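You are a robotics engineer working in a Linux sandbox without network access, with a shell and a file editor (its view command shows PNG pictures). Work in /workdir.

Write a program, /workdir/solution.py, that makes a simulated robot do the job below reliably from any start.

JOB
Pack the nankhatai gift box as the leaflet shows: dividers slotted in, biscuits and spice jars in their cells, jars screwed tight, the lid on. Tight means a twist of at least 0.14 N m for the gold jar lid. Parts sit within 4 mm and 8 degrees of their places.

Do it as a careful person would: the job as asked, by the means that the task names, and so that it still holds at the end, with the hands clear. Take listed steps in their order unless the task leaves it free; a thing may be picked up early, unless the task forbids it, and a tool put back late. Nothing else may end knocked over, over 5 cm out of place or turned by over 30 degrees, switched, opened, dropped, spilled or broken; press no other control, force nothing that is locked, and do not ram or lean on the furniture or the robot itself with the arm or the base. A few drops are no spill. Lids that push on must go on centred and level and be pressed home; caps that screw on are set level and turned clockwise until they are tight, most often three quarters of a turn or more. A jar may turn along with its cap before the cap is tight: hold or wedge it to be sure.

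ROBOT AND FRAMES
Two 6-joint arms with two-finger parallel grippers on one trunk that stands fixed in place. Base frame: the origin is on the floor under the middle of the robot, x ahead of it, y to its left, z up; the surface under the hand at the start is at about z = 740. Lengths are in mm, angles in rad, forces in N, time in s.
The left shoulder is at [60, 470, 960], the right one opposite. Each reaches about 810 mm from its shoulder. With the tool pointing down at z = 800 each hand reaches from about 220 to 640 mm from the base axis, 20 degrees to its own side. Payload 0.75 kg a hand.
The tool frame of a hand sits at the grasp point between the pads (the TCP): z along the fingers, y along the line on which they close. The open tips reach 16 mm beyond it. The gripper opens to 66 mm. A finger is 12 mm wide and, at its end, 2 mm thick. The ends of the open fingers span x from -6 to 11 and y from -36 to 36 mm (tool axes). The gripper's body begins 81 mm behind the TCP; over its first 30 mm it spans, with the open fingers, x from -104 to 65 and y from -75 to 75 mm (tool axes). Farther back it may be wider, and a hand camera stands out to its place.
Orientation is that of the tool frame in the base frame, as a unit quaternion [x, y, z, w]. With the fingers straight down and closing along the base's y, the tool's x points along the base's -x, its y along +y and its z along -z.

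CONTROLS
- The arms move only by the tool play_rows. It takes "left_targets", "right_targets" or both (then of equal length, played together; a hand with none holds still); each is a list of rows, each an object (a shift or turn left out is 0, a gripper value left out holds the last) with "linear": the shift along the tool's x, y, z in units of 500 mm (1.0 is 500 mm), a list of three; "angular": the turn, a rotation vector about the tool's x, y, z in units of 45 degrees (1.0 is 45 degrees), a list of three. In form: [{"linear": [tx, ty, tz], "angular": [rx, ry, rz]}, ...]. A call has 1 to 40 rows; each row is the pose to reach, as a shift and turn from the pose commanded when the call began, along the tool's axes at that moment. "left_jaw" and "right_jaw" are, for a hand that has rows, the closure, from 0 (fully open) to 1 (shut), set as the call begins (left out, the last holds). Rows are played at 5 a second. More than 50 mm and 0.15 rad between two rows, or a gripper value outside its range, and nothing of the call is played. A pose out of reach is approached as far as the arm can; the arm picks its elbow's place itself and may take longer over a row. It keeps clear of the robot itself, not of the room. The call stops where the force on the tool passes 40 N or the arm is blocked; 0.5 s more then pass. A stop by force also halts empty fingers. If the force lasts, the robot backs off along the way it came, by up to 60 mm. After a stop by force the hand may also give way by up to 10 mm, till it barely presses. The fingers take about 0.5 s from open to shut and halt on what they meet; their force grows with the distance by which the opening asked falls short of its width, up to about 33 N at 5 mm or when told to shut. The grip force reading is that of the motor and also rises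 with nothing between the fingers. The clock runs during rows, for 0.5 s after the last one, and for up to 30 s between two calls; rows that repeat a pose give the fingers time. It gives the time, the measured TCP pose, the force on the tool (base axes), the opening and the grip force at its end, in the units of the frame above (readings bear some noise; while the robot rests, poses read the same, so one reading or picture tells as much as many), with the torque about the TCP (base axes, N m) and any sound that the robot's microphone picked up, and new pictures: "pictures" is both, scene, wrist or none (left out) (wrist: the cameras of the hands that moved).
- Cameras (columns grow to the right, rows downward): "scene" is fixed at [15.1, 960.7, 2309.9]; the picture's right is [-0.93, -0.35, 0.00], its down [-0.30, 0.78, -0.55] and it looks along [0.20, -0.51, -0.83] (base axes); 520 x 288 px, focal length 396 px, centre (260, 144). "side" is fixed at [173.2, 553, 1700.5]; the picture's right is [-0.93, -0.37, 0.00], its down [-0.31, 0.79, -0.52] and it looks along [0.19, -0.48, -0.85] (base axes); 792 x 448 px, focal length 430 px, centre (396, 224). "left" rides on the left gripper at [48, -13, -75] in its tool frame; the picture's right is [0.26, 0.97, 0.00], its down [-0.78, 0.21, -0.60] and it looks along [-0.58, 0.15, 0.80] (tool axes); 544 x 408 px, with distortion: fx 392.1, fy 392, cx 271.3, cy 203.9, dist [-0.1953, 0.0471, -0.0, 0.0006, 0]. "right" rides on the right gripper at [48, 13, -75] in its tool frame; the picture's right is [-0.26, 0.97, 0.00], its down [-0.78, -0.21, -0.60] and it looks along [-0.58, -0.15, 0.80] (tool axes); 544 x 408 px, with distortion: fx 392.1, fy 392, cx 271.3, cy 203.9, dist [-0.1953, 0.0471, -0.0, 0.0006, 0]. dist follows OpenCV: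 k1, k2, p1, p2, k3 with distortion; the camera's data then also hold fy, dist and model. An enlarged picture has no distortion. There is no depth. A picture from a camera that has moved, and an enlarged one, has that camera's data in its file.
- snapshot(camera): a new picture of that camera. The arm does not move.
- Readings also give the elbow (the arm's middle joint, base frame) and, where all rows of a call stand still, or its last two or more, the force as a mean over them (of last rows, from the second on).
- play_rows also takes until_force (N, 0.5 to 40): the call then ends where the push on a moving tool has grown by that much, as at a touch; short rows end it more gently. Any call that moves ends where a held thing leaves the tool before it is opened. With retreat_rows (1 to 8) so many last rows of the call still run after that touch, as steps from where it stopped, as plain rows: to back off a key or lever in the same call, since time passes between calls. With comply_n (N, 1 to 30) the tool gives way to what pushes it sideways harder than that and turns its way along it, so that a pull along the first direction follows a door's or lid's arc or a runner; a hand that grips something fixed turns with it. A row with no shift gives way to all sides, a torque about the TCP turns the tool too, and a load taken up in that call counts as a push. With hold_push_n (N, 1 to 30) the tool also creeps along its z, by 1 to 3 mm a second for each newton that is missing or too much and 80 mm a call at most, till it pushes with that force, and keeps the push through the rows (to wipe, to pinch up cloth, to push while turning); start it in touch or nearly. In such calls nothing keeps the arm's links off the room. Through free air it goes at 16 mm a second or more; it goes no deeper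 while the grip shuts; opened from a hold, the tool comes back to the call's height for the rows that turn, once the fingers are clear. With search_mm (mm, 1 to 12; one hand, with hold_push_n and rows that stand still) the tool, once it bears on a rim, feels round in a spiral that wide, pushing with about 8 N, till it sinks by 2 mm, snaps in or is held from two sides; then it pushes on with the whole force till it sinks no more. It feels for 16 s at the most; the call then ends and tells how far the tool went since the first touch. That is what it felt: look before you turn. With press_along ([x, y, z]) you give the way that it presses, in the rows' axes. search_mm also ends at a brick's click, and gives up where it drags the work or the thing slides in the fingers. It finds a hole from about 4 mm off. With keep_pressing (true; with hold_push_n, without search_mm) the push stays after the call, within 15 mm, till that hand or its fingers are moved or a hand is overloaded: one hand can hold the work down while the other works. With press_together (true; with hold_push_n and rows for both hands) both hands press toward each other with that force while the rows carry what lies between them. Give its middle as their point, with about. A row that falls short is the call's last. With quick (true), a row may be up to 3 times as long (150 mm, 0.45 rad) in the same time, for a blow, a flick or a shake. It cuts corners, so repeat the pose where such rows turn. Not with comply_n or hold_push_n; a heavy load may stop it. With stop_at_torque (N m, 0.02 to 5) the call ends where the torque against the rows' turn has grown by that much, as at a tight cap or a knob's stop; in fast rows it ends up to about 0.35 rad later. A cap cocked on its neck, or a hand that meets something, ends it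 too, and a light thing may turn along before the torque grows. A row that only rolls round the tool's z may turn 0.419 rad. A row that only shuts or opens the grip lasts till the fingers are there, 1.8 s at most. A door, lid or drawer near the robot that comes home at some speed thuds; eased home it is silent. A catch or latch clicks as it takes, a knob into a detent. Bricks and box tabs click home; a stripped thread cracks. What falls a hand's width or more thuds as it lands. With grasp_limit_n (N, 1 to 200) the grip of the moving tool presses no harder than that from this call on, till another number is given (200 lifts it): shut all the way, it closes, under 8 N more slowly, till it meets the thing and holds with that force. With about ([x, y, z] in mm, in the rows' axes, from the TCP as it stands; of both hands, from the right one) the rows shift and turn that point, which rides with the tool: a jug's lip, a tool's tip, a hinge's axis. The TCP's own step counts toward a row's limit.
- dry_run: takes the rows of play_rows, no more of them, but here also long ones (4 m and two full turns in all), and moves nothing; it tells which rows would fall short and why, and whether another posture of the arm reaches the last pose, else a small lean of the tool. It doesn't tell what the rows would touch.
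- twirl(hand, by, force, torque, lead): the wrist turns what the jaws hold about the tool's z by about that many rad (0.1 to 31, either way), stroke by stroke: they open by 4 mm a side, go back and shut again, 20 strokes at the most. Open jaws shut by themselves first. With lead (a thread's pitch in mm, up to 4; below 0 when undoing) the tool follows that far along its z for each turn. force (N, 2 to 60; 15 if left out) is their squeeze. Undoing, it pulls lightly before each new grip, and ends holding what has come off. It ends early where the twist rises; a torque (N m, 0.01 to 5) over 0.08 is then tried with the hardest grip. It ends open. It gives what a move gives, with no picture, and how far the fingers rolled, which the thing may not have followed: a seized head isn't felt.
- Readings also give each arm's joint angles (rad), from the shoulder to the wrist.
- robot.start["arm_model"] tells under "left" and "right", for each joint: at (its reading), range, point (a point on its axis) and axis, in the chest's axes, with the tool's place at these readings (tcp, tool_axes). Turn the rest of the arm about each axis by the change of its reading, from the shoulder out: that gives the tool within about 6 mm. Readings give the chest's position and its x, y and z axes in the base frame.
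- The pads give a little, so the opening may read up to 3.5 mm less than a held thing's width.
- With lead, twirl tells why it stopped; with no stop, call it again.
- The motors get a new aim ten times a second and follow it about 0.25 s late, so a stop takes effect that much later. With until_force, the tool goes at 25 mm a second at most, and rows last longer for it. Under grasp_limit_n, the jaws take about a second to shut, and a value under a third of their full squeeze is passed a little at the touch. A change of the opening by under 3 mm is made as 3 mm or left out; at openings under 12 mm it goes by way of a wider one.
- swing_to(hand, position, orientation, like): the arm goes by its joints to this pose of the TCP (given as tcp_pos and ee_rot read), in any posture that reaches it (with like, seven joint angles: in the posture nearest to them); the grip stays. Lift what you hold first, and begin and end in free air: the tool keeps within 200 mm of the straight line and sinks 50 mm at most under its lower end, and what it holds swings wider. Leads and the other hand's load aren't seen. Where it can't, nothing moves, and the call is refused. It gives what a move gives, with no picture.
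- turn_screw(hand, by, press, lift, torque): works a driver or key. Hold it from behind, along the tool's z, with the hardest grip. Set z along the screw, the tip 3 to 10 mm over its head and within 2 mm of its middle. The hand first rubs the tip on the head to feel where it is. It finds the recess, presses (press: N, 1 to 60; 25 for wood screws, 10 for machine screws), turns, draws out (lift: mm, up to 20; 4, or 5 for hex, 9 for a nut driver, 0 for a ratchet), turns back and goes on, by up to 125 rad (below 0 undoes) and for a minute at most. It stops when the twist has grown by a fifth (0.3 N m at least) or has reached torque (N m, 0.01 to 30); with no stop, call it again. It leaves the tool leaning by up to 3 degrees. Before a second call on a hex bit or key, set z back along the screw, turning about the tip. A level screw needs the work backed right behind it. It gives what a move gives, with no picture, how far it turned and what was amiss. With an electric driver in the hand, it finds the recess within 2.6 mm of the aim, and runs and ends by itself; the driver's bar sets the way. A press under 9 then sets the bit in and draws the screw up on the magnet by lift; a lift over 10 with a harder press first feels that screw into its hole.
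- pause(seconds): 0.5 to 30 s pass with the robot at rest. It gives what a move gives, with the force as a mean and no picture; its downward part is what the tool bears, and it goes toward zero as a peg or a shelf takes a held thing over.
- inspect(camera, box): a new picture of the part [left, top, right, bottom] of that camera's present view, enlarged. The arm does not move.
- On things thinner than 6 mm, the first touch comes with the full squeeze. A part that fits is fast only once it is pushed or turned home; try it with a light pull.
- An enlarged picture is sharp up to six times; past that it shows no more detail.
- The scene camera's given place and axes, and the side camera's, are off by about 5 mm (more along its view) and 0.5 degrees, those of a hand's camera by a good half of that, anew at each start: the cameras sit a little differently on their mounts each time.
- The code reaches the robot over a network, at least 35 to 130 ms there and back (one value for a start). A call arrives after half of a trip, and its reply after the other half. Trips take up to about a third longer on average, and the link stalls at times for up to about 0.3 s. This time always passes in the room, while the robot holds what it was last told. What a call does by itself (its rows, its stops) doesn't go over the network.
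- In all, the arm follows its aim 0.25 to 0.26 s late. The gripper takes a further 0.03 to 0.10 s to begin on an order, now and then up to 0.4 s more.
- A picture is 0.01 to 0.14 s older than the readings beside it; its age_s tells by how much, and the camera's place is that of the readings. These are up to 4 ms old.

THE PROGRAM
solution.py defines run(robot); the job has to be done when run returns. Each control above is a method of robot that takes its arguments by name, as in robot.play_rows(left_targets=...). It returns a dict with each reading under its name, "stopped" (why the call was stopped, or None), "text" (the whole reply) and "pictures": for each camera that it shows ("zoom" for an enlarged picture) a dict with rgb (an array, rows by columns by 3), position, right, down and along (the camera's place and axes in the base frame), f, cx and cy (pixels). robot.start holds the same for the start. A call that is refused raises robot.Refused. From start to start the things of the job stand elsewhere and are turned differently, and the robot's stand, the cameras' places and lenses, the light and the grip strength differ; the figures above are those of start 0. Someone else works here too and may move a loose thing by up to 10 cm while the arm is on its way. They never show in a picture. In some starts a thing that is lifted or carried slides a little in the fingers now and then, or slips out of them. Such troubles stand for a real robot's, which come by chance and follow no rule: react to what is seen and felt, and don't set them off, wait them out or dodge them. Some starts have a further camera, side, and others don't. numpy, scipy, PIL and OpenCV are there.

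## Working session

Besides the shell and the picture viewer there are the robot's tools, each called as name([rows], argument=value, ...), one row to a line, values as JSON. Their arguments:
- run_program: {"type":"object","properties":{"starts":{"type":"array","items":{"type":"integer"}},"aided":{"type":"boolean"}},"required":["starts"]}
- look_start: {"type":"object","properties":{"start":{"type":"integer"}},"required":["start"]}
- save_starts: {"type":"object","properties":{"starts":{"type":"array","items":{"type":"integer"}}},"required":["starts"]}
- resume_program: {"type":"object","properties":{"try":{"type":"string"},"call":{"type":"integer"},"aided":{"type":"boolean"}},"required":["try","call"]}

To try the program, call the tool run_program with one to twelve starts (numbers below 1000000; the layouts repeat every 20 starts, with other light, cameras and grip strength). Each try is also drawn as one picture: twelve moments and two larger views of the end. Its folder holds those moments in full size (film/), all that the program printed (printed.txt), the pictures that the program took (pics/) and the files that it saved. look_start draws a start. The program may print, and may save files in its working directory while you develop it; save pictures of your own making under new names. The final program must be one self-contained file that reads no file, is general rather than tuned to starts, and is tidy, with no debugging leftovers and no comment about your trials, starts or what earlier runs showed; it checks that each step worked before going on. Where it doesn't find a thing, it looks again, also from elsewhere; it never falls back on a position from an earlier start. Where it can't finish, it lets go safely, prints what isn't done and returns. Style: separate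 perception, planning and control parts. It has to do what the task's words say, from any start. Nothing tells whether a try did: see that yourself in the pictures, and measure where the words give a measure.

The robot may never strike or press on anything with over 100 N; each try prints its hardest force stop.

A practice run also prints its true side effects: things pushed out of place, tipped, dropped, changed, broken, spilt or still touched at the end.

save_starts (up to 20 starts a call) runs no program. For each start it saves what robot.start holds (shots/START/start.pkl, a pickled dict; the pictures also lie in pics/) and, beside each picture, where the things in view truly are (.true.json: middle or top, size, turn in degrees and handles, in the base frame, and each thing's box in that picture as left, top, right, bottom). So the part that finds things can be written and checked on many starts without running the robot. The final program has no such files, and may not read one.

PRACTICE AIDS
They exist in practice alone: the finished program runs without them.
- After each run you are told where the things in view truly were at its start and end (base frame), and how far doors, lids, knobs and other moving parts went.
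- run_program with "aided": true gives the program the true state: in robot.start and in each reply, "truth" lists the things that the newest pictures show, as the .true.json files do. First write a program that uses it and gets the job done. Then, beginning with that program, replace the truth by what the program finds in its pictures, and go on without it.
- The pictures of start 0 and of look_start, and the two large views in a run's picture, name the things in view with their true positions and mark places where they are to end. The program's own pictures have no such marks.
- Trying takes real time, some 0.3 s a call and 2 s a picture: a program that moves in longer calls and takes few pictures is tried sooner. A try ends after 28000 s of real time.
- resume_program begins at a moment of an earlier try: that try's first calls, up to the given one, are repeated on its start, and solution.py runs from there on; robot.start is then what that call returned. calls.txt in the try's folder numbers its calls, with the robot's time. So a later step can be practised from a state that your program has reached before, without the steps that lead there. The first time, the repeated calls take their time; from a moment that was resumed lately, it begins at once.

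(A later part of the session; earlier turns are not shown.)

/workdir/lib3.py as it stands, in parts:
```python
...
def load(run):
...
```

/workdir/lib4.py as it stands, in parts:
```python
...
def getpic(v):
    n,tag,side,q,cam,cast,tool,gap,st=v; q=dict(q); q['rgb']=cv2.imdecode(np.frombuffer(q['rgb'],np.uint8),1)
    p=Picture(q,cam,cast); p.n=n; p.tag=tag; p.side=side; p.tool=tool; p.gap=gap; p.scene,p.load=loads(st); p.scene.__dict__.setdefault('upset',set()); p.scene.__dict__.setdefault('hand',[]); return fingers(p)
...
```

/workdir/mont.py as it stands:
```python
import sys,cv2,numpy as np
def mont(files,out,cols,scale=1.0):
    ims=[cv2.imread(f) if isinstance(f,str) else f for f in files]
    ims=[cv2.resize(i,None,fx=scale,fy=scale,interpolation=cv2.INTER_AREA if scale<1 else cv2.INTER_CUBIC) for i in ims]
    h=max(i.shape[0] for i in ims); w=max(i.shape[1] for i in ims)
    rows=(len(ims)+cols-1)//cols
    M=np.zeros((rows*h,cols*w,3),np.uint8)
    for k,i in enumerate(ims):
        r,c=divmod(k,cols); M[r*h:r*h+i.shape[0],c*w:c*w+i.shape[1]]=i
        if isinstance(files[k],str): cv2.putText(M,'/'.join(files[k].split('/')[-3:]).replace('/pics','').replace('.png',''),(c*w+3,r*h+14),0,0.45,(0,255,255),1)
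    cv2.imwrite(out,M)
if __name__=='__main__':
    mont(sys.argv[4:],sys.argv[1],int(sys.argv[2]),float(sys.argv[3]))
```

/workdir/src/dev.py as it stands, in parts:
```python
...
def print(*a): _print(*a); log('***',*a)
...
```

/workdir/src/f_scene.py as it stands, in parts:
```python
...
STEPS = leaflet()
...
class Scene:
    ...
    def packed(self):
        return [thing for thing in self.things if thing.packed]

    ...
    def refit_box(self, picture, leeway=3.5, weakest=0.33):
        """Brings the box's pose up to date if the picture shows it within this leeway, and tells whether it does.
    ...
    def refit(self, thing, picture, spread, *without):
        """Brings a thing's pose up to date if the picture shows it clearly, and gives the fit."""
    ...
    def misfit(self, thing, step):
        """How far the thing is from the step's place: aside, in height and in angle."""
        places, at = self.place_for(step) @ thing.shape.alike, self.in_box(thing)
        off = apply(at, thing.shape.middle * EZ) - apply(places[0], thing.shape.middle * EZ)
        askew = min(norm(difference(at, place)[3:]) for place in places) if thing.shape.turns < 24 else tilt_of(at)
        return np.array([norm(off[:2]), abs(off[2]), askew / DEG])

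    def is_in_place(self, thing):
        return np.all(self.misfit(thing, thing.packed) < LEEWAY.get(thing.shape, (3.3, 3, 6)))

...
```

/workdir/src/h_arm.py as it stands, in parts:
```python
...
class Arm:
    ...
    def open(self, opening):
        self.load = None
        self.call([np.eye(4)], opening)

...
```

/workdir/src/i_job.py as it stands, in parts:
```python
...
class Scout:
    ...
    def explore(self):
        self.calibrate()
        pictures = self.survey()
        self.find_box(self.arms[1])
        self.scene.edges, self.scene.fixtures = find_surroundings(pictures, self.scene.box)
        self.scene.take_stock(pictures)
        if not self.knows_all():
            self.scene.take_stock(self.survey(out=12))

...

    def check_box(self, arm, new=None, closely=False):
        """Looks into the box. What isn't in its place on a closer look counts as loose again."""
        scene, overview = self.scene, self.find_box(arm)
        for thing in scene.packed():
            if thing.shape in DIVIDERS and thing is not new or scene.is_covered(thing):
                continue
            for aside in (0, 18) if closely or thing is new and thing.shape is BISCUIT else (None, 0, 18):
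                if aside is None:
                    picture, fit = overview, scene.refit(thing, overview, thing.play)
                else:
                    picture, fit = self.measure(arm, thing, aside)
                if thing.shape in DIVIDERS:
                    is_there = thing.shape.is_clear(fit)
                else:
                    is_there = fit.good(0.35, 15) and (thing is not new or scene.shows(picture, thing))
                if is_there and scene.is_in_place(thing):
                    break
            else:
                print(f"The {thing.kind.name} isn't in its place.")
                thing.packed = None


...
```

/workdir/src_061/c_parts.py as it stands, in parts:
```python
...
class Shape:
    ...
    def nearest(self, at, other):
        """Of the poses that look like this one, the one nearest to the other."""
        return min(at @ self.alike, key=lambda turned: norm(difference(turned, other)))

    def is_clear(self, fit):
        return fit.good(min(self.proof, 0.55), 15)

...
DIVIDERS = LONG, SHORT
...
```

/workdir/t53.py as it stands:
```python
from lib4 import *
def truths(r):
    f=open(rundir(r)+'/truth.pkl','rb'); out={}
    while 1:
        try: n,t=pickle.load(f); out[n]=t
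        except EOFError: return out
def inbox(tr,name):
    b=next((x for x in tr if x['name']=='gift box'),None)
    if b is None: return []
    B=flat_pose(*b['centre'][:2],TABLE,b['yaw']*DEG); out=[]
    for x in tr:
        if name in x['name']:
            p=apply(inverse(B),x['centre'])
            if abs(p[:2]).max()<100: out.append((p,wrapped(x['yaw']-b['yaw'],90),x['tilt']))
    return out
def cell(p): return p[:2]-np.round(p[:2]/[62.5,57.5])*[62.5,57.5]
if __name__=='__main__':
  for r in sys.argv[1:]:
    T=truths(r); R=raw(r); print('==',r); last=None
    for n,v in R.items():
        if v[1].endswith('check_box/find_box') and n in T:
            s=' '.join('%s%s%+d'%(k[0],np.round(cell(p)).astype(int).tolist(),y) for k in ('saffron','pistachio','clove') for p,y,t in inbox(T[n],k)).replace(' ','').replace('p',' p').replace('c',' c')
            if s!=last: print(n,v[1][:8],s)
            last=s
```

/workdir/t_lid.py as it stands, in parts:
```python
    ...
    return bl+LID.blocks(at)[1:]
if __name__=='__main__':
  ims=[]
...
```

```bash
cd /workdir && python3 inj.py 066 | cut -c1-150
```

```text
066_start408
   long INJECT [ 1.7  0.1 -0. ]
       -0 -0 | hold -2.3 
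   long INJECT [-3.9  1.7  0. ]
       8 w 8 w 8 8 w 8 8 | hold 13.9 true along -4.3 across 0.5 z 10 yaw 1 tilt 6
         LEVELLED [-0.1 0.2 0.1 -0.0 -0.1 -0.1] [(([-2.3, -0.8, -0.3]), 1)]
       8 w 8 w 8 8 w 8 8 | hold 13.9 true along -3.7 across -0.8 z 10 yaw 2 tilt 7
         LEVELLED [-0.2 0.0 0.1 -0.0 -0.4 -0.1] [(([-1.7, -0.5,  0.7]), 0)]
       19 w 8 w 7 7 w 7 6 | hold 13.7 true along -0.7 across 0.0 z 10 yaw 1 tilt 6
         LEVELLED [-0.1 -0.1 0.1 0.0 -0.3 -0.2] [(([-2. , -0.5,  1.6]), 1)]
       7 w 7 w 7 7 w 7 7 | hold 13.6 true along -5.1 across -0.6 z 10 yaw 0 tilt 6
         LEVELLED [0.0 -0.2 0.0 0.0 0.1 -0.1] [(([-1.7, -0.5,  1.6]), 0)]
       7 w 7 w 6 6 w 7 7 | hold 13.6 true along -3.0 across -2.9 z 10 yaw 4 tilt 7
         LEVELLED [-0.1 -0.3 0.1 0.0 -0.2 -0.2] [(([-1.7, -0.9,  1.8]), 0)]
       6 w 6 w 6 6 w 6 6 | hold 13.6 true along -4.2 across -1.8 z 10 yaw 2 tilt 7
         LEVELLED [-0.0 -0.4 0.1 0.0 -0.1 -0.2] [(([-1.2, -1. , -1. ]), 0)]
       9 w 9 w 8 8 w 8 8 | hold 13.5 true along -4.0 across 0.9 z 10 yaw 2 tilt 6
         LEVELLED [-0.0 -0.1 0.1 0.0 -0.1 -0.1] [(([-2. , -0.4, -0.6]), 1)]
       8 w 8 w 8 8 w 8 8 | hold 13.5 true along -4.6 across -4.1 z 10 yaw 0 tilt 7
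         LEVELLED [-0.0 -0.2 1.2 0.0 -0.0 -0.2] [(([-1.8, -1. , -0.4]), 1)]
       4 -0 | hold 13.5 
   short INJECT [-2.4 -1.2  0.1]
       14 w 14 w 14 14 w 1 1 | hold -1.7 
   short INJECT [-0.6  1.9  0.4]
       0 0 | hold -3.4 
066_start412
   long INJECT [ 3.4  0.8 -0.7]
       0 0 | hold 14.4 
   long INJECT [-2.9 -2.   0.1]
       6 w 6 w 6 6 w 6 6 | hold 40. true along 1.9 across -1.8 z 10 yaw -1 tilt 7
         LEVELLED [0.0 -0.4 1.0 -0.0 0.1 -0.2] [(([ 6.7, -1.1,  0.1]), 1)]
       5 w 5 w 5 5 w 5 5 | hold 40. true along 3.3 across -2.9 z 10 yaw 0 tilt 7
         LEVELLED [-0.0 -0.5 0.1 0.0 -0.0 -0.2] [(([ 6.3, -0.1,  0.2]), 1)]
       -1 -1 | hold 40. 
   short INJECT [ 1.9  0.4 -0.7]
       1 1 | hold -0.8 
   short INJECT [ 0.8 -1.9 -0.6]
       21 w 20 w 20 20 w 1 0 | hold 18.5 
066_start414
   long INJECT [ 1.6  0.7 -0.6]
       10 w -0 | hold -1.1 
   long INJECT [-1.1 -1.3  0.2]
       9 w 9 w 9 9 w 9 9 | hold 11.5 true along -3.7 across -4.0 z 10 yaw 5 tilt 7
         LEVELLED [0.0 0.2 0.5 -0.0 0.0 -0.2] [(([-4.1, -1.2, -0.5]), 0)]
       11 w 2 | hold 11.6 
   short INJECT [-0.6 -1.7  0.2]
       21 w 21 w 17 13 w 1 1 | hold -2.4 
   short INJECT [ 0.6  1.6 -0.8]
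       13 w 13 w 13 13 w 13 13 | hold -0.2 true along 4.8 across 0.2 z 12 yaw 0 tilt 175
         LEVELLED [-0.2 0.0 0.1 -0.0 -0.4 -0.1] [(([-5.2, -0.9, -0.1]), 179)]
       14 w 10 w 10 10 w 10 10 | hold -0.3 true along -0.0 across -2.2 z 10 yaw -2 tilt 173
         LEVELLED [0.0 0.2 0.0 0.0 0.1 -0.1] [(([-4.9, -1.7,  0.4]), 180)]
       17 w 14 w 4 -0 | hold -0.3 
         *** The short divider isn't in its place.
066_start420
   long INJECT [ 3.1 -0.   0.1]
       -1 -1 | hold 12.9 
   long INJECT [-1.5 -1.6  0.8]
       8 w 7 w -1 -1 | hold 13.9 
   short INJECT [-4.2 -2.   0.1]
       12 w 12 w 12 12 w 12 12 | hold -1.7 true along 3.1 across -0.1 z 12 yaw 0 tilt 174
         LEVELLED [0.2 0.1 0.1 -0.0 0.5 -0.1] [(([ 1. , -2. ,  0.6]), 180)]
       12 w 12 w 12 12 w 12 11 | hold -1.4 true along 3.6 across -0.2 z 12 yaw 0 tilt 174
         LEVELLED [-0.1 0.0 0.0 -0.0 -0.2 -0.1] [(([ 0.7, -1.5,  0.9]), 179)]
       1 -1 | hold -1.5 
         *** The short divider isn't in its place.
   short INJECT [-4.   1.1 -1. ]
       15 w 15 w 15 15 w 15 14 | hold -2.7 true along 7.2 across -0.1 z 12 yaw 0 tilt 174
         LEVELLED [0.1 0.4 1.9 -0.0 0.1 -0.1] [(([ 4.2, -1.2, -0. ]), 180)]
       17 w 15 w 12 12 w 11 11 | hold -2.7 true along 4.7 across 0.5 z 12 yaw -1 tilt 175
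         LEVELLED [-0.0 0.1 0.0 -0.0 -0.1 -0.1] [(([ 4.6, -0.2,  0.3]), 179)]
       16 w 16 w 16 16 w 15 14 | hold -2.7 true along -0.6 across 5.8 z 10 yaw -4 tilt 6
         LEVELLED [0.0 -0.1 -0.0 0.0 0.0 0.1] [(([ 4.8, -1.3,  0.6]), 179)]
       24 w 16 w 16 16 w 16 16 | hold -2.7 true along -1.9 across 12.6 z 10 yaw -8 tilt 6
         LEVELLED [-0.2 -0.1 -0.0 0.0 -0.4 -0.0] [(([ 5.1, -1.4,  1.3]), 179)]
       24 w 24 w 18 18 w 12 12 | hold -2.9 true along 3.8 across 1.6 z 14 yaw 0 tilt 175
         LEVELLED [-0.1 -0.1 0.0 0.0 -0.2 -0.1] [(([ 4.8, -1.1,  0.4]), 179)]
       12 w 12 w 12 12 w 12 12 | hold -3. true along 4.1 across 0.5 z 14 yaw -1 tilt 175
         LEVELLED [-0.2 -0.1 0.0 0.0 -0.4 -0.1] [(([ 5. , -0.8,  0.3]), 180)]
       20 w 19 w 19 19 w 19 19 | hold -3.2 true along 1.7 across -4.1 z 20 yaw 1 tilt 180
         LEVELLED [-0.2 -0.1 -0.0 0.0 -0.3 0.0] [(([ 5. , -0.3,  0.4]), 180)]
       19 w 19 w 12 12 w 12 12 | hold -3.3 true along 4.1 across 0.5 z 14 yaw -1 tilt 175
         LEVELLED [-0.0 -0.1 0.0 0.0 -0.1 -0.1] [(([ 5.4, -0.4,  0.8]), 180)]
       12 w 11 w 11 11 w 11 11 | hold -3.4 true along -5.1 across 0.3 z 12 yaw -1 tilt 174
         LEVELLED [-0.0 0.0 -0.0 -0.0 -0.0 0.0] [(([ 5.3, -0.8,  0.2]), 179)]
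       16 w 15 w 14 14 w 14 14 | hold -3.4 true along -11.9 across 1.6 z 16 yaw -2 tilt 172
         LEVELLED [-0.1 0.0 -0.0 -0.0 -0.1 -0.0] [(([ 4.9, -0.7,  0.3]), 180)]
         *** Trouble: the short divider won't go in.
066_start439
   long INJECT [ 4.2 -1.2 -0.6]
       12 w 12 w 12 12 w 12 11 | hold 14. true along -4.0 across 0.6 z 10 yaw -1 tilt 6
         LEVELLED [0.0 0.2 -0.1 -0.0 0.0 0.1] [(([-5.2,  1.9,  0.3]), 0)]
       11 w 11 w 11 10 w -1 -1 | hold 14. 
         *** The long divider isn't in its place.
   long INJECT [ 4.1 -0.3 -0.8]
       12 w 13 w 13 13 w 13 12 | hold 13.1 true along -5.4 across 1.8 z 10 yaw -1 tilt 6
         LEVELLED [-0.0 0.3 0.4 -0.0 -0.1 0.1] [(([-5.1,  3.1,  0. ]), 1)]
       13 w 12 w 12 12 w 12 12 | hold 13.1 true along -4.3 across 3.5 z 10 yaw -3 tilt 6
         LEVELLED [0.1 0.3 0.3 -0.0 0.1 0.1] [(([-5.5,  3. , -0.6]), 1)]
       12 w 12 w 12 12 w 12 12 | hold 13.1 true along -8.4 across 2.7 z 10 yaw -2 tilt 7
         LEVELLED [-0.0 0.2 -0.1 -0.0 -0.0 0.2] [(([-4.7,  2.9,  0.2]), 1)]
       -1 -1 | hold 13.1 
   long INJECT [-4.5  0.8 -0.8]
       14 w 14 w 14 14 w 14 14 | hold -0.8 true along -0.6 across -5.7 z 10 yaw -3 tilt 6
         LEVELLED [-0.0 0.4 4.2 -0.0 -0.1 -0.1] [(([-5.1,  1.6,  0.2]), 1)]
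       10 w 10 w 10 10 w 10 10 | hold -0.8 true along -0.2 across -4.7 z 10 yaw -2 tilt 6
         LEVELLED [-0.1 0.1 0.0 -0.0 -0.3 -0.0] [(([-4.9,  1.3, -0.6]), 1)]
       10 w 10 w 10 10 w 10 10 | hold -1. true along -0.3 across -4.7 z 10 yaw -3 tilt 6
         LEVELLED [0.0 0.1 0.1 -0.0 0.0 -0.0] [(([-5.3,  1.6, -0.3]), 1)]
       10 w 10 w 10 10 w 10 10 | hold -0.9 true along 4.1 across 1.0 z 10 yaw -1 tilt 6
         LEVELLED [-0.1 0.1 0.0 -0.0 -0.1 -0.0] [(([-4.9,  2. , -0.4]), 1)]
       10 w 10 w 10 10 w 10 10 | hold -1. true along -0.7 across -6.6 z 10 yaw -4 tilt 6
         LEVELLED [-0.0 0.1 0.0 0.0 -0.0 -0.0] [(([-4.7,  1.3, -2.5]), 1)]
       22 w 12 w 12 11 w 8 2 | hold -1. 
   short INJECT [ 3.1 -1.   0. ]
       15 w 15 w 15 15 w 15 15 | hold -1.9 true along -2.4 across -0.9 z 12 yaw 0 tilt 175
         LEVELLED [0.1 0.4 2.6 -0.0 0.1 0.0] [(([-5.5,  2. , -0.1]), 179)]
       19 w 12 w 12 12 w 12 12 | hold -1.8 true along -3.3 across 0.2 z 12 yaw 0 tilt 174
         LEVELLED [0.0 0.2 -0.0 -0.0 0.0 0.1] [(([-6.2,  1.8,  0.5]), 179)]
       12 w 12 w 12 12 w 12 12 | hold -1.8 true along -3.4 across -0.8 z 12 yaw 1 tilt 175
         LEVELLED [0.0 0.2 -0.0 -0.0 0.1 0.1] [(([-6.2,  1.8,  0.4]), 180)]
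       -1 -1 | hold -1.8 
066_start441
   long INJECT [-0.4 -2.   0.5]
       9 w 9 w 0 0 | hold 12.6 
   long INJECT [ 3.6 -2.  -0.1]
       12 w 12 w 11 11 w -1 -1 | hold 16.1 
   short INJECT [-3.5 -0.5  0.2]
       13 w 13 w 13 13 w 12 12 | hold -1.3 true along 1.5 across 0.5 z 12 yaw 0 tilt 175
         LEVELLED [-0.0 0.0 0.4 -0.0 -0.1 -0.1] [(([ 4.6,  0.8, -0.8]), 179)]
       13 w 13 w 13 13 w 12 12 | hold -1.4 true along 2.5 across 0.7 z 12 yaw 0 tilt 175
         LEVELLED [-0.2 -0.1 0.2 0.0 -0.4 -0.1] [(([5. , 1.4, 0.1]), 180)]
       12 w 13 w 12 12 w 2 0 | hold -1.5 
   short INJECT [ 2.  -0.2 -0.4]
       2 1 | hold 40.4 
```

```bash
cd /workdir && grep -n "short divider isn't in its place" -B 42 -A 50 runs/066_start420/dev.txt | sed 's/^\([0-9]*\)-  */\1 /' | grep -v "press 8\|wiggle" | cut -c1-230
```

```text
101 LEVELLED [0.2 0.1 0.1 -0.0 0.5 -0.1] [(array([ 1. , -2. ,  0.6]), 180)]
102 p54 held 18/20 19/21 19/21 19/21 [-0.0 0.0 -0.0 -0.0 0.0 0.0] 
103 p54 box 160/175 w0.87 [-0.3 0.0 -0.5 -0.1 -0.1 0.2] 
104 INJECT [-4.2 -2.   0.1]
105 move c174 [1.0 -0.1 1.0 0.1 0.0 -0.0] e1.05 tilt 1 gap 1.6
106 move c175 [0.7 -1.0 2.3 -0.3 -0.3 -0.0] e1.07 tilt 1 gap 1.6
107 move c176 [1.5 -1.7 11.7 -0.7 -0.5 0.2] e1.07 tilt 1 gap 1.6
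117 lower 11.4 [-0.8 -1.6 11.4 -0.4 -0.2 0.3] hold [-1.4  0.  24.2]
118 TRUTH [('gift box', [433.0, 29.0, 753.0], -76.0, 0), ('long divider', [405.0, 22.0, 756.0], -76.0, 2), ('long divider', [460.0, 36.0, 756.0], -77.0, 0), ('short divider', [429.0, 60.0, 769.0], 14.0, 174)]
119-*** The short divider has caught on something.
120 p55 held 16/20 15/19 15/19 15/19 [-0.0 -0.2 0.0 -0.0 -0.0 -0.1] 
121 p55 box 158/175 w0.86 [-0.3 1.2 -0.9 0.0 0.0 0.2] 
124 LEVELLED [-0.1 0.0 0.0 -0.0 -0.2 -0.1] [(array([ 0.7, -1.5,  0.9]), 179)]
125 p56 held 18/20 18/21 19/21 19/21 [0.0 0.1 -0.0 0.0 0.0 0.0] 
126 p56 box 161/174 w0.89 [0.1 0.3 -0.8 0.0 0.1 0.1] 
127 INJECT [-4.2 -2.   0.1]
128 move c204 [1.3 0.6 0.8 -0.2 -0.0 -0.3] e1.08 tilt 0 gap 1.6
129 move c205 [1.2 1.1 -0.2 -0.0 -0.0 0.3] e1.08 tilt 0 gap 1.6
130 move c206 [-1.0 -0.2 -1.1 0.1 -0.0 0.1] e1.08 tilt 0 gap 1.6
131 move c207 [-0.5 -2.1 6.6 -0.1 -0.0 -0.4] e1.07 tilt 0 gap 1.6
134 lower -1.3 [-4.4 3.5 -1.3 0.9 0.8 -0.3] hold [-1.5  0.1 24.3]
135 p57 box 450/539 w0.77 [-3.5 6.5 -0.0 0.2 -0.0 -0.1] 
136 p57 in box short divider 50/72 [-1.3 -1.8 7.2 -0.3 0.1 -0.0] moved [ 1.2 -5.1]  OFF
137 p58 box 483/586 w0.80 [0.3 -0.5 -0.1 0.2 -0.1 -0.0] 
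138 p58 in box short divider 70/80 [-2.0 -1.2 3.7 -0.0 0.1 -0.1] moved [0.4 0.8]  OFF
139 p59 box 482/584 w0.79 [-0.1 -0.8 0.3 -0.0 -0.1 -0.0] 
140 p59 in box short divider 70/74 [-1.8 -1.7 3.1 -0.3 0.1 -0.2] moved [-0.4 -0.3]  OFF
141:*** The short divider isn't in its place.
142-STEP 3 short divider in its place call 218 t 398 real 618
143 locate left short divider [420.2  68.2 749.4]
144 p60 resting 77/91 [-3.0 -0.3 -0.7 0.0 0.0 0.1] z 748.8
145 p61 box 157/168 w0.88 [0.4 0.7 -0.1 0.1 -0.1 -0.0] 
146 p61 refit short divider 25/33 [0.6 -2.4 -0.1 0.3 0.1 0.1] 
147 move c223 [-0.5 0.1 0.8 -0.1 0.1 -0.2] e1.12 tilt 0 gap 14.3
148 move c224 [0.8 -1.3 1.6 -0.3 -0.1 0.4] e1.12 tilt 0 gap 14.3
149 shut c225 1.6 [0.1 0.5 -0.4 0.0 -0.1 -0.0]
150 move c226 [-0.7 1.4 -5.0 0.5 0.1 0.0] e1.12 tilt 0 gap 1.6
151 p62 held 15/20 15/21 15/21 15/21 [-0.0 -0.4 0.1 -0.0 -0.0 -0.1] 
152 p62 box 163/180 w0.86 [-1.1 0.3 -0.4 0.0 -0.1 0.2] 
153 INJECT [-4.   1.1 -1. ]
154 move c229 [-1.9 0.3 0.2 0.4 0.4 0.2] e1.09 tilt 0 gap 1.6
155 move c230 [0.5 -0.6 -1.4 -0.3 -0.4 0.1] e1.10 tilt 0 gap 1.6
156 move c231 [1.5 -0.5 5.4 0.1 0.0 -0.1] e1.09 tilt 0 gap 1.6
157 move c232 [3.1 -2.3 14.6 -0.6 -0.5 0.1] e1.09 tilt 0 gap 1.6
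167 lower 14.4 [0.6 -1.2 14.4 -0.0 0.0 -0.0] hold [-2.7 -0.4 26.3]
168 TRUTH [('gift box', [431.0, 34.0, 753.0], -77.0, 0), ('long divider', [403.0, 28.0, 756.0], -77.0, 2), ('long divider', [459.0, 41.0, 756.0], -78.0, 0), ('short divider', [431.0, 66.0, 769.0], 13.0, 174)]
169-*** The short divider has caught on something.
170 p63 held 14/20 14/20 14/20 14/20 [-0.0 -0.1 0.0 -0.0 -0.0 -0.1] 
171 p63 box 156/172 w0.86 [2.3 -0.8 -0.8 0.1 0.0 -1.0] 
174 LEVELLED [0.1 0.4 1.9 -0.0 0.1 -0.1] [(array([ 4.2, -1.2, -0. ]), 180)]
175 p64 held 15/21 15/21 15/21 15/21 [-0.0 -0.1 0.0 -0.0 -0.0 -0.0] 
176 p64 box 154/169 w0.87 [-0.1 -0.3 -0.8 0.0 -0.0 -0.0] 
177 INJECT [-4.   1.1 -1. ]
178 move c260 [1.9 -0.9 -0.6 -0.0 0.1 0.3] e1.06 tilt 0 gap 1.6
179 move c261 [-1.0 1.7 -2.5 0.4 0.2 -0.3] e1.08 tilt 0 gap 1.6
180 move c262 [0.7 -1.4 1.8 -0.4 -0.5 0.3] e1.08 tilt 0 gap 1.6
181 move c263 [0.3 -1.6 9.3 -0.4 -0.2 -0.1] e1.08 tilt 0 gap 1.6
191 lower 11.2 [-3.2 -0.0 11.2 0.2 0.2 -0.5] hold [-2.7 -0.1 28.1]
```

```bash
cd /workdir && for r in 439 414; do grep -n "isn't in its place" -B 14 -A 3 runs/066_start$r/dev.txt | sed 's/^\([0-9]*\)-  */\1 /' | cut -c1-150; echo ----; done; grep -n "LONG\b.*=\|SHORT\b.*=\|def divider\|def is_clear" -A3 src/c_parts.py | head -80
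```

```text
64 press 8 [-0.6 -1.2 11.2 -0.4 -0.5 -0.4] [-3.4, 1.9, 16.3]
65 wiggle (4, -4) [-1.8 -0.8 3.8 -0.3 0.0 -0.6]
66 press 8 [-2.1 -0.7 10.6 -0.1 -0.0 -0.7] [1.3, -1.7, 14.0]
67 press 8 [-2.1 -0.8 10.3 -0.2 -0.2 -0.6] [3.9, -5.0, 16.5]
68 wiggle (6, -6) [-1.8 0.1 3.1 -0.2 -0.1 -0.3]
69 press 8 [-3.6 2.7 -1.0 0.8 0.4 -0.1] [-7.6, 5.4, 6.6]
70 press 8 [-3.1 2.4 -1.4 0.8 0.3 -0.1] [-3.9, 2.5, 18.9]
71 lower -1.6 [-3.2 2.7 -1.6 0.8 0.3 -0.1] hold [14.  -0.2 26.1]
72 p47 box 344/451 w0.62 [-2.0 5.6 0.1 -0.0 0.1 -0.8] 
73 p47 in box long divider 84/107 [-5.8 -0.3 1.4 -0.0 0.4 0.1] moved [ 1.7 -0.9]  OFF
74 p48 box 370/405 w0.85 [0.7 0.1 0.0 -0.1 -0.0 0.1] 
75 p48 in box long divider 95/102 [-3.5 -0.8 1.6 -0.0 -0.4 -0.1] moved [-0.7 -2.3]  OFF
76 p49 box 352/398 w0.79 [-0.0 -0.1 0.4 -0.1 -0.0 -0.1] 
77 p49 in box long divider 83/93 [-3.3 -0.7 1.5 0.0 -0.2 -0.0] moved [ 0.1 -0.2]  OFF
78:*** The long divider isn't in its place.
79-STEP 1 long divider in its place call 147 t 267 real 427
80 locate left long divider [454.2  42.  747.8]
81 p50 resting 92/93 [0.2 -3.0 -0.9 -0.0 0.0 0.1] z 746.9
----
192 move c283 [0.5 -2.3 8.1 -0.7 -0.3 -0.2] e1.10 tilt 6 gap 1.8
193 press 8 [-0.3 -1.1 16.6 -0.5 -0.1 -0.2] [0.2, -2.9, 8.8]
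194 wiggle [0.5 -1.6 3.2 -0.3 -0.2 -0.2]
195 press 8 [-0.6 -0.1 13.8 -0.2 -0.1 -0.1] [5.6, -9.5, 9.1]
196 wiggle (4, -4) [0.7 1.5 2.6 0.1 -0.1 0.3]
197 press 8 [-0.9 4.4 4.3 0.9 0.1 0.2] [1.3, -1.7, 5.1]
198 press 8 [-1.3 4.1 -0.5 1.0 0.2 0.2] [1.6, -3.0, 11.4]
199 lower -0.5 [-1.4 4.6 -0.5 1.0 0.2 0.2] hold [-0.3  0.  26.2]
200 p69 box 460/664 w0.67 [-3.1 7.6 -1.0 0.1 -0.0 -0.4] 
201 p69 in box short divider 70/99 [-2.4 6.8 5.2 -1.1 0.0 -0.5] moved [ 0.8 -1.2]  OFF
202 p70 box 398/489 w0.76 [0.1 -0.3 0.3 0.1 -0.1 -0.0] 
203 p70 in box short divider 77/90 [-2.7 5.1 4.7 -0.9 0.0 -0.6] moved [-0.4 -1.7]  OFF
204 p71 box 404/508 w0.72 [0.1 -0.4 0.3 0.1 -0.0 0.0] 
205 p71 in box short divider 73/78 [-2.8 3.6 4.0 -0.6 0.0 -0.5] moved [-0.3 -1.5]  OFF
206:*** The short divider isn't in its place.
207-*** Giving up: limit.
208-*** Not done: short divider in its place; saffron jar in its place; pistachio jar in its place; clove jar in its place; lid on the saffron jar; li
209-END calls 299 pics 71 t 592 real 861
----
59:def divider_outline(eye, length, notch_at, notches_up):
60-    """The long edges and, where the face is seen, the ends and the notches' lips (sought lengthwise)."""
61-    out = Outline(norm(eye) / 45)
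62-    side, end = np.copysign(1, eye[1]) * EY, length / 2
--
300:    def is_clear(self, fit):
301-        return fit.good(min(self.proof, 0.55), 15)
302-
303-    def credit(self, fit):
--
321:def divider_shape(length, notch_at, notches_up):
322-    return Shape(lambda eye: divider_outline(eye, length, notch_at, notches_up),
323-                 [((length / 2, DIVIDER_HALF), 0, DIVIDER_TOP, 0)], 14, 2, 0.62)
324-
--
331:LONG, SHORT = divider_shape(192, GROOVE_AT[0], True), divider_shape(177, GROOVE_AT[1], False)
332-DIVIDERS = LONG, SHORT
333-JAR = Shape(jar_outline, [((JAR_HALF, JAR_HALF), 0, JAR_SHOULDER, 3), disc(18, JAR_SHOULDER, JAR_TOP)], 35, 4, 0.5)
334-CLOSED_JAR, TIGHT_JAR = capped_jar_shape(CAP_SET_ON), capped_jar_shape(CAP_TIGHT)
```

```bash
cd /workdir && grep -n "TRUTH\|lower \| box .*BAD\|STEP\|\*\*\*" runs/066_start420/dev.txt | sed -n '12,60p' | sed "s/'gift box'/B/; s/'long divider'/L/g; s/'short divider'/S/g; s/\.0//g" | cut -c1-190; echo; grep -l "divider isn't in its place" runs/*/printed.txt | tr '\n' ' '
```

```text
134:  lower -1.3 [-4.4 3.5 -1.3 0.9 0.8 -0.3] hold [-1.5  0.1 24.3]
141:*** The short divider isn't in its place.
142:STEP 3 short divider in its place call 218 t 398 real 618
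167:  lower 14.4 [0.6 -1.2 14.4 -0 0 -0] hold [-2.7 -0.4 26.3]
168:    TRUTH [(B, [431, 34, 753], -77, 0), (L, [403, 28, 756], -77, 2), (L, [459, 41, 756], -78, 0), (S, [431, 66, 769], 13, 174)]
169:*** The short divider has caught on something.
191:  lower 11.2 [-3.2 -0 11.2 0.2 0.2 -0.5] hold [-2.7 -0.1 28.1]
192:    TRUTH [(B, [432, 34, 753], -78, 0), (L, [404, 28, 756], -78, 3), (L, [460, 40, 756], -78, 0), (S, [430, 66, 769], 11, 175)]
193:*** The short divider has caught on something.
216:  lower 13.5 [-3.5 -2.4 13.5 0 0.3 -0.3] hold [-2.7  0.1 28.1]
217:    TRUTH [(B, [432, 33, 753], -79, 0), (L, [398, 27, 766], -83, 6), (L, [461, 38, 756], -79, 0), (S, [427, 64, 771], 11, 178)]
218:*** The short divider has caught on something.
240:  lower 15.8 [-0.5 -0.2 15.8 0 -0.1 -0.4] hold [-2.7  0.1 28.1]
241:    TRUTH [(B, [433, 32, 753], -79, 0), (L, [392, 26, 766], -87, 6), (L, [461, 38, 756], -80, 0), (S, [434, 66, 774], 10, 178)]
242:*** The short divider has caught on something.
262:  lower 11.5 [1.2 -0.5 11.5 -0.2 -0.2 0.2] hold [-2.9  0.1 28.1]
263:    TRUTH [(B, [437, 31, 753], -80, 0), (L, [390, 25, 756], -92, 2), (L, [465, 37, 756], -80, 0), (S, [435, 64, 770], 10, 175)]
264:*** The short divider has caught on something.
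266:  p71 box 99/164 w0.41 [5 -4.3 1.3 -0.1 0.1 -0.1] BAD
287:  lower 11.8 [0.3 -2.9 11.8 -0.1 -0.2 0.1] hold [-3.   0.1 28.1]
288:    TRUTH [(B, [441, 28, 753], -79, 0), (L, [392, 20, 756], -93, 2), (L, [470, 34, 756], -80, 0), (S, [439, 60, 770], 10, 175)]
289:*** The short divider has caught on something.
291:  p75 box 95/164 w0.35 [4 -2.7 0.9 -0.2 0.2 0.7] BAD
313:  lower 19.2 [-0.6 -1.9 19.2 -0.2 -0.2 0.1] hold [-3.2  0.1 28.1]
314:    TRUTH [(B, [443, 28, 753], -80, 0), (L, [394, 20, 756], -92, 0), (L, [471, 32, 756], -80, 0), (S, [440, 55, 777], 11, 180)]
315:*** The short divider has caught on something.
335:  lower 12.1 [-1.5 -3.6 12.1 -0.3 -0.2 -0.2] hold [-3.3  0.1 28. ]
336:    TRUTH [(B, [447, 24, 753], -79, 0), (L, [393, 16, 756], -95, 2), (L, [475, 30, 756], -79, 0), (S, [445, 56, 770], 10, 175)]
337:*** The short divider has caught on something.
339:  p81 box 84/161 w0.29 [4.2 -3.4 1.1 -0.1 0.1 0.4] BAD
361:  lower 11.3 [-0.4 -0.8 11.3 -0.3 -0.1 -0.1] hold [-3.4  0.  28. ]
362:    TRUTH [(B, [445, 22, 753], -79, 0), (L, [391, 14, 756], -95, 0), (L, [473, 28, 756], -79, 3), (S, [434, 52, 769], -170, 174)]
363:*** The short divider has caught on something.
365:  p85 box 157/212 w0.72 [-3.2 -1.4 0 -0 -0.1 -0.4] BAD
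386:  lower 14.2 [0.6 -0.8 14.2 -0.2 0.1 -0.2] hold [-3.4  0.  28. ]
387:    TRUTH [(B, [445, 22, 753], -79, 0), (L, [391, 11, 756], -96, 2), (L, [472, 28, 756], -79, 0), (S, [427, 52, 772], -171, 172)]
388:*** The short divider has caught on something.
394:*** Trouble: the short divider won't go in.
397:*** Giving up: limit.
398:*** Not done: short divider in its place; short divider in its place; saffron jar in its place; pistachio jar in its place; clove jar in its place; lid on the saffron jar; lid on the pis

runs/028_start0/printed.txt runs/029_start40/printed.txt runs/029_start42/printed.txt runs/029_start43/printed.txt runs/029_start45/printed.txt runs/029_start46/printed.txt runs/029_start49/printed.txt runs/039_start141/printed.txt runs/040_start163/printed.txt runs/046_start201/printed.txt runs/063_start441/printed.txt runs/064_start302/printed.txt runs/064_start412/printed.txt runs/064_start439/printed.txt runs/064_start441/printed.txt runs/065_start413/printed.txt runs/065_start439/printed.txt runs/066_start414/printed.txt runs/066_start420/printed.txt runs/066_start439/printed.txt 
```

```bash
cd /workdir && cat show.py pv.py inj.py | head -90; ls runs | tail -60 | tr '\n' ' '
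```

```text
from lib4 import *
r=sys.argv[1]; R=raw(int(r) if r.isdigit() else r); ns=[int(x) for x in sys.argv[2:]]
sheet([overlay(getpic(R[n]),1.5 if len(ns)<=4 else 1) for n in ns],2 if len(ns)<=4 else 3)
import sys,glob
from PIL import Image
r=sys.argv[1]; fs=sys.argv[2:]
im=Image.new('RGB',(544*3,408*((len(fs)+2)//3)))
for i,f in enumerate(fs): im.paste(Image.open(glob.glob('runs/%s/pics/%s_*.png'%(r,f))[0]),(544*(i%3),408*(i//3)))
im.save('v/o.png')
import glob,re,sys,numpy as np
for d in sorted(glob.glob('runs/%s_*/dev.txt'%sys.argv[1])):
    L=open(d).read().split('\n'); cur=None; print(d[5:-8])
    for i,l in enumerate(L):
        s=l.strip()
        if s.startswith('STEP'): step=s.split()[2]; first=True
        if s.startswith(('LEVELLED','*** Tr','*** More')) or 'its place.' in s[-12:] and 'Not' not in s: print('        ',s.replace('array',''))
        if s.startswith('INJECT'):
            if first: print('  ',step,s); first=False
            cur=[]
        if cur is not None:
            if s.startswith('press'): cur.append('%.0f'%float(re.findall(r'\[([^\]]*)\]',s)[0].split()[2]))
            if s.startswith('wiggle'): cur.append('w')
            if s.startswith('!!'): cur.append('!')
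            if s.startswith('lower'):
                t=L[i+1].strip(); tr=''
                if t.startswith('TRUTH'):
                    it=eval(t[6:]); b=[x for x in it if x[0]=='gift box']; c=[x for x in it if 'divider' in x[0] and (x[1][2]>758)]
                    if b and c:
                        b=b[0];c=c[0]; a=np.radians(b[2]); R=np.array([[np.cos(a),np.sin(a)],[-np.sin(a),np.cos(a)]]); p=R@np.subtract(c[1][:2],b[1][:2])
                        if 'short' in c[0]: p=p[::-1]; o=31.25
                        else: o=28.75
                        tr='true along %.1f across %.1f z %.0f yaw %.0f tilt %d'%(p[0],abs(p[1])-o,c[1][2]-756.5,(c[2]-b[2]+45)%90-45,c[3])
                    else: tr='true seated'
                print('      ',' '.join(cur),'| hold',s.split('hold')[1].split()[0].strip('[') or s.split('hold')[1].split()[1],tr); cur=None
057_start418 058_start407 059_start407 060_start407 061_start406 061_start407 061_start421 061_start422 061_start425 061_start427 061_start428 061_start430 061_start432 061_start433 061_start434 061_start439 062_start441 062_start443 062_start444 062_start446 062_start447 062_start450 062_start451 062_start455 062_start456 062_start457 062_start458 062_start459 063_start172 063_start201 063_start203 063_start302 063_start421 063_start422 063_start439 063_start441 064_start203 064_start302 064_start405 064_start408 064_start412 064_start413 064_start414 064_start420 064_start439 064_start441 065_start302 065_start408 065_start412 065_start413 065_start414 065_start420 065_start439 065_start441 066_start408 066_start412 066_start414 066_start420 066_start439 066_start441 
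```

```bash
cd /workdir && cat lib4.py; cat t98.py | head -40; nproc; grep -c "long divider has caught" runs/06[12]_*/printed.txt | grep -v ":0"; grep -c "short divider has caught" runs/0[56][0-9]_*/printed.txt | grep -v ":0" | grep -v "06[3-6]"
```

```text
import pickle,cv2,numpy as np,glob,time,io,sys
exec(''.join(open(f'/workdir/src/{n}.py').read() for n in ('a_geom','b_vision','c_parts','d_find','e_calib','f_scene','g_plan','h_arm','i_job')))
from mont import mont
np.set_printoptions(precision=1,suppress=True,linewidth=200)
_l=open('/workdir/lib2.py').read(); exec(_l[_l.index('def ray'):_l.index('def log(')])
def fmt(d): return '['+' '.join('%.1f'%v for v in np.r_[d[:3],d[3:]/DEG])+']'
def loads(b):
    g=dict(globals()); g.update({'STEP%d'%i:s for i,s in enumerate(STEPS)}); g['robot']=None; g.update({'FALLEN%d'%i:s for i,s in enumerate(sum(FALLEN.values(),[]))}); g.update({'FGRIP%d'%i:GRIPS.get(s) for i,s in enumerate(sum(FALLEN.values(),[]))})
    return type('U',(pickle.Unpickler,),{'persistent_load':lambda s,p:g[p]})(io.BytesIO(b)).load()
def rundir(r): return glob.glob('/workdir/runs/%03d_*'%r)[0] if isinstance(r,int) else '/workdir/runs/'+r
def raw(r):
    f=open(rundir(r)+'/pics.pkl','rb'); out={}
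    while 1:
        try: v=pickle.load(f); out[v[0]]=v
        except EOFError: return out
def getpic(v):
    n,tag,side,q,cam,cast,tool,gap,st=v; q=dict(q); q['rgb']=cv2.imdecode(np.frombuffer(q['rgb'],np.uint8),1)
    p=Picture(q,cam,cast); p.n=n; p.tag=tag; p.side=side; p.tool=tool; p.gap=gap; p.scene,p.load=loads(st); p.scene.__dict__.setdefault('upset',set()); p.scene.__dict__.setdefault('hand',[]); return fingers(p)
def overlay(p,k=1.5,things=True):
    sc=p.scene; im=draw(p,box_outline,sc.box if sc.box is not None else np.eye(4),k,col=(255,255,0))
    for t in sc.things if things else []:
        P=p.tool@inverse(p.load.hold) if p.load and p.load.thing is t else t.pose
        if (P[:3,3]-p.camera[:3,3])@p.camera[:3,2]>30: draw(p,t.shape.outline,P,k,im,(0,255,0))
    cv2.putText(im,str(p.n),(5,20),0,.7,(0,255,255),2); return im
def sheet(ims,cols,name='v/o.png'):
    h=max(i.shape[0] for i in ims); w=max(i.shape[1] for i in ims); rows=-(-len(ims)//cols); out=np.zeros((rows*h,cols*w,3),np.uint8)
    for i,m in enumerate(ims): out[i//cols*h:i//cols*h+m.shape[0],i%cols*w:i%cols*w+m.shape[1]]=m
    cv2.imwrite('/workdir/'+name,out)
from t53 import *
np.set_printoptions(precision=1)
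R=raw(55); P=[getpic(R[n]) for n in (108,109,110)]; sc=P[0].scene; c=np.array([354,93,772.])
for shape in sc.shapes_of(CLOVE):
    S=list(sc.spots(CLOVE,shape,P,area_around(c,170))); print([s[:3,3] for s in S])
    s=min(S,key=lambda s:norm(s[:3,3]-c))
    for bl in (sc.screens(),sc.screens_near(Thing(CLOVE,s))):
        f=fit_resting(clearest(P,s[:3,3],4),shape,s,sc.supports(shape,s[:3,3]),bl); print('   ',f.matched,f.seen,f.pose[:3,3],tilt_of(f.pose)/DEG)
sheet([draw(p,shape.outline,f.pose,1.5) for p in P],2)
2
runs/061_start421/printed.txt:3
runs/061_start422/printed.txt:1
runs/062_start441/printed.txt:12
runs/062_start459/printed.txt:1
runs/056_start300/printed.txt:1
runs/056_start302/printed.txt:1
runs/056_start308/printed.txt:1
runs/057_start403/printed.txt:2
runs/057_start407/printed.txt:1
runs/057_start409/printed.txt:1
runs/061_start439/printed.txt:8
runs/062_start443/printed.txt:2
runs/062_start444/printed.txt:1
runs/062_start450/printed.txt:1
runs/062_start459/printed.txt:1
```

```bash
cd /workdir && cat > t99.py <<'EOF'
from lib4 import *
import os
from multiprocessing import Pool
def job(d):
    out=[]
    try:
        f=open(d+'/pics.pkl','rb')
    except OSError: return out
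    while 1:
        try: v=pickle.load(f)
        except Exception: break
        if v[0]>130: break
        if not ('check_box' in v[1] and v[1].split('/')[-1] in('find_box','measure')): continue
        try: p=getpic(v)
        except Exception as e: out.append((d,'ERR',repr(e))); break
        sc=p.scene; P=sc.packed()
        if not P: continue
        if any(t.shape not in DIVIDERS for t in P): break
        for t in P: t.pose=t.shape.nearest(sc.box@t.packed.place,t.pose)
        ok=sc.refit_box(p,leeway=40 if v[1].endswith('find_box') else 3.5)
        for t in P:
            fit=sc.refit(t,p,t.play)
            out.append((d[14:],v[0],v[1].split('/')[-1],ok,len(P),STEPS.index(t.packed),fit.matched,fit.seen,bool(t.shape.is_clear(fit)),bool(sc.is_in_place(t)),sc.misfit(t,t.packed)))
    return out
if __name__=='__main__':
    ds=sorted(glob.glob('/workdir/runs/06[1-6]_*')+glob.glob('/workdir/runs/05[67]_*'))
    with Pool(2) as pool: R=sum(pool.map(job,ds,1),[])
    pickle.dump(R,open('div.pkl','wb'))
    print(len(R),[r for r in R if r[1]=='ERR'][:3])
    R=[r for r in R if r[1]!='ERR']
    for k in ('find_box','measure'):
        Q=[r for r in R if r[2]==k and r[3]]; print(k,len(Q),'bad',sum(not(r[8] and r[9]) for r in Q))
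        M=np.array([r[10] for r in Q]); print(np.percentile(M,[50,90,99],0))
    for r in R:
        if not(r[8] and r[9]): print(*r)
EOF
time python3 t99.py 2>&1 | tail -70
```

```text
543 []
find_box 543 bad 3
[[0.2 0.2 0.1]
 [0.6 0.7 0.3]
 [1.1 1.2 0.6]]
measure 0 bad 0
Traceback (most recent call last):
  File "/workdir/t99.py", line 33, in <module>
    M=np.array([r[10] for r in Q]); print(np.percentile(M,[50,90,99],0))
                                          ~~~~~~~~~~~~~^^^^^^^^^^^^^^^^
IndexError: index -1 is out of bounds for axis 0 with size 0
real	0m14.386s
user	0m27.053s
sys	0m0.892s
```

```bash
cd /workdir && python3 - <<'EOF'
import pickle,numpy as np
np.set_printoptions(precision=1,suppress=True)
R=pickle.load(open('div.pkl','rb'))
for r in R:
    if not(r[8] and r[9]): print(*r)
sh=np.array([r[6]/r[7] for r in R]); print(np.percentile(sh*100,[0,1,2,5,50]))
for r in sorted(R,key=lambda r:r[6]/r[7])[:10]: print('low',*r)
for r in sorted(R,key=lambda r:-r[10][:2].max())[:8]: print('far',*r)
EOF
for r in 063_start441 064_start302 064_start412 064_start439 064_start441; do echo $r; grep "divider isn't in its place" -B 8 runs/$r/dev.txt | grep "lower\|TRUTH\|box" | cut -c1-150 | head -5; done
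```

```text
063_start441 62 find_box True 4 2 78 86 True False [2.2 9.1 6.5]
064_start412 62 find_box True 2 0 52 96 False True [0. 0. 0.]
066_start420 90 find_box True 2 1 8 78 False True [0. 0. 0.]
[10.3 65.8 66.7 66.7 88.9]
low 066_start420 90 find_box True 2 1 8 78 False True [0. 0. 0.]
low 064_start412 62 find_box True 2 0 52 96 False True [0. 0. 0.]
low 056_start302 54 find_box True 2 0 48 81 True True [1.6 0.8 0.9]
low 056_start302 45 find_box True 1 0 51 81 True True [1.9 1.6 1.2]
low 064_start408 59 find_box True 1 1 60 92 True True [0.6 1.  0.3]
low 064_start302 69 find_box True 1 0 53 81 True True [1.4 0.8 2.4]
low 061_start432 60 find_box True 4 2 51 77 True True [0.2 0.  0.2]
low 056_start302 59 find_box True 3 3 48 72 True True [0.1 0.1 0.2]
low 056_start302 63 find_box True 4 3 48 72 True True [0.1 0.2 0.2]
low 056_start305 56 find_box True 3 2 48 72 True True [0.3 0.3 0.1]
far 063_start441 62 find_box True 4 2 78 86 True False [2.2 9.1 6.5]
far 056_start302 45 find_box True 1 0 51 81 True True [1.9 1.6 1.2]
far 056_start302 54 find_box True 2 0 48 81 True True [1.6 0.8 0.9]
far 056_start302 50 find_box True 1 0 58 81 True True [1.5 0.7 1.3]
far 064_start302 69 find_box True 1 0 53 81 True True [1.4 0.8 2.4]
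far 061_start433 53 find_box True 3 0 68 93 True True [0.1 1.3 0.4]
far 056_start305 52 find_box True 2 0 86 86 True True [0.1 1.3 0.2]
far 064_start408 67 find_box True 2 0 91 91 True True [0.4 1.2 0.5]
063_start441
  lower 6.4 [0.6 -3.0 6.4 -0.5 -0.3 -0.2] hold [39.7 -0.2 25.6]
    TRUTH [('gift box', [331.0, -46.0, 753.0], -101.0, 0), ('long divider', [303.0, -41.0, 756.0], -101.0, 0), ('long divider', [359.0, -51.0, 756.0],
  p62 box 476/643 w0.61 [0.9 -1.8 0.6 0.1 0.3 0.6] 
    p62 in box short divider 68/79 [3.5 3.1 5.6 5.9 -0.0 -1.4] moved [ 1.6 -0.8]  OFF
  p63 box 315/458 w0.59 [0.1 0.4 0.2 -0.1 0.1 -0.0] 
064_start302
  lower 6.4 [4.3 -2.2 6.4 0.0 -0.2 -0.2] hold [-2.   0.3 25.9]
    TRUTH [('gift box', [392.0, 49.0, 753.0], 175.0, 0), ('long divider', [399.0, 80.0, 767.0], -2.0, 7)]
  p69 box 290/410 w0.57 [-3.7 -4.5 0.2 0.1 -0.0 -3.0] 
    p69 in box long divider 52/79 [4.1 1.3 -2.1 -0.0 1.6 1.8] moved [0.1 3.3]  OFF
  p70 box 262/395 w0.59 [0.4 -0.5 0.1 0.0 0.0 -0.1] 
064_start412
  lower -0.8 [-4.8 5.8 -0.8 0.6 1.1 0.7] hold [40.4  1.  25. ]
  p54 box 412/478 w0.85 [-4.4 4.1 0.5 -0.1 0.1 1.6] 
    p54 in box long divider 73/109 [-5.2 -1.7 4.7 -0.0 2.1 0.6] moved [ 2.2 -0.8]  OFF
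  p55 box 352/410 w0.76 [-0.1 0.3 0.2 -0.0 -0.0 0.0] 
    p55 in box long divider 89/105 [-3.9 -2.1 4.2 0.0 1.5 0.7] moved [-0.2 -1.4]  OFF
064_start439
  lower 1.7 [-5.8 -1.4 1.7 0.6 0.4 0.4] hold [-1.2 -0.  21.7]
  p74 box 440/585 w0.65 [-5.9 -1.7 0.2 -0.1 0.1 0.3] 
    p74 in box short divider 47/69 [-0.0 -6.5 -0.7 0.3 -0.0 0.1] moved [-0.   0.8]  OFF
  p75 box 473/586 w0.76 [0.8 0.1 -0.4 -0.1 -0.1 0.0] 
    p75 in box short divider 71/88 [-0.7 -4.4 0.4 0.7 -0.0 0.5] moved [2.1 0.8]  OFF
064_start441
  lower 1.2 [-3.7 4.8 1.2 1.2 0.7 -0.5] hold [-1.2 -0.  26.3]
  p62 box 447/533 w0.72 [-3.9 3.6 0.1 -0.2 0.1 -0.6] 
    p62 in box short divider 48/69 [-0.9 -4.4 3.6 -0.6 0.1 -0.0] moved [-0.5 -3.3]  OFF
  p63 box 481/594 w0.74 [0.3 0.5 0.0 -0.1 -0.1 0.1] 
    p63 in box short divider 64/86 [-1.4 -4.1 1.8 -0.4 0.1 -0.2] moved [0.4 0.4]  OFF
```

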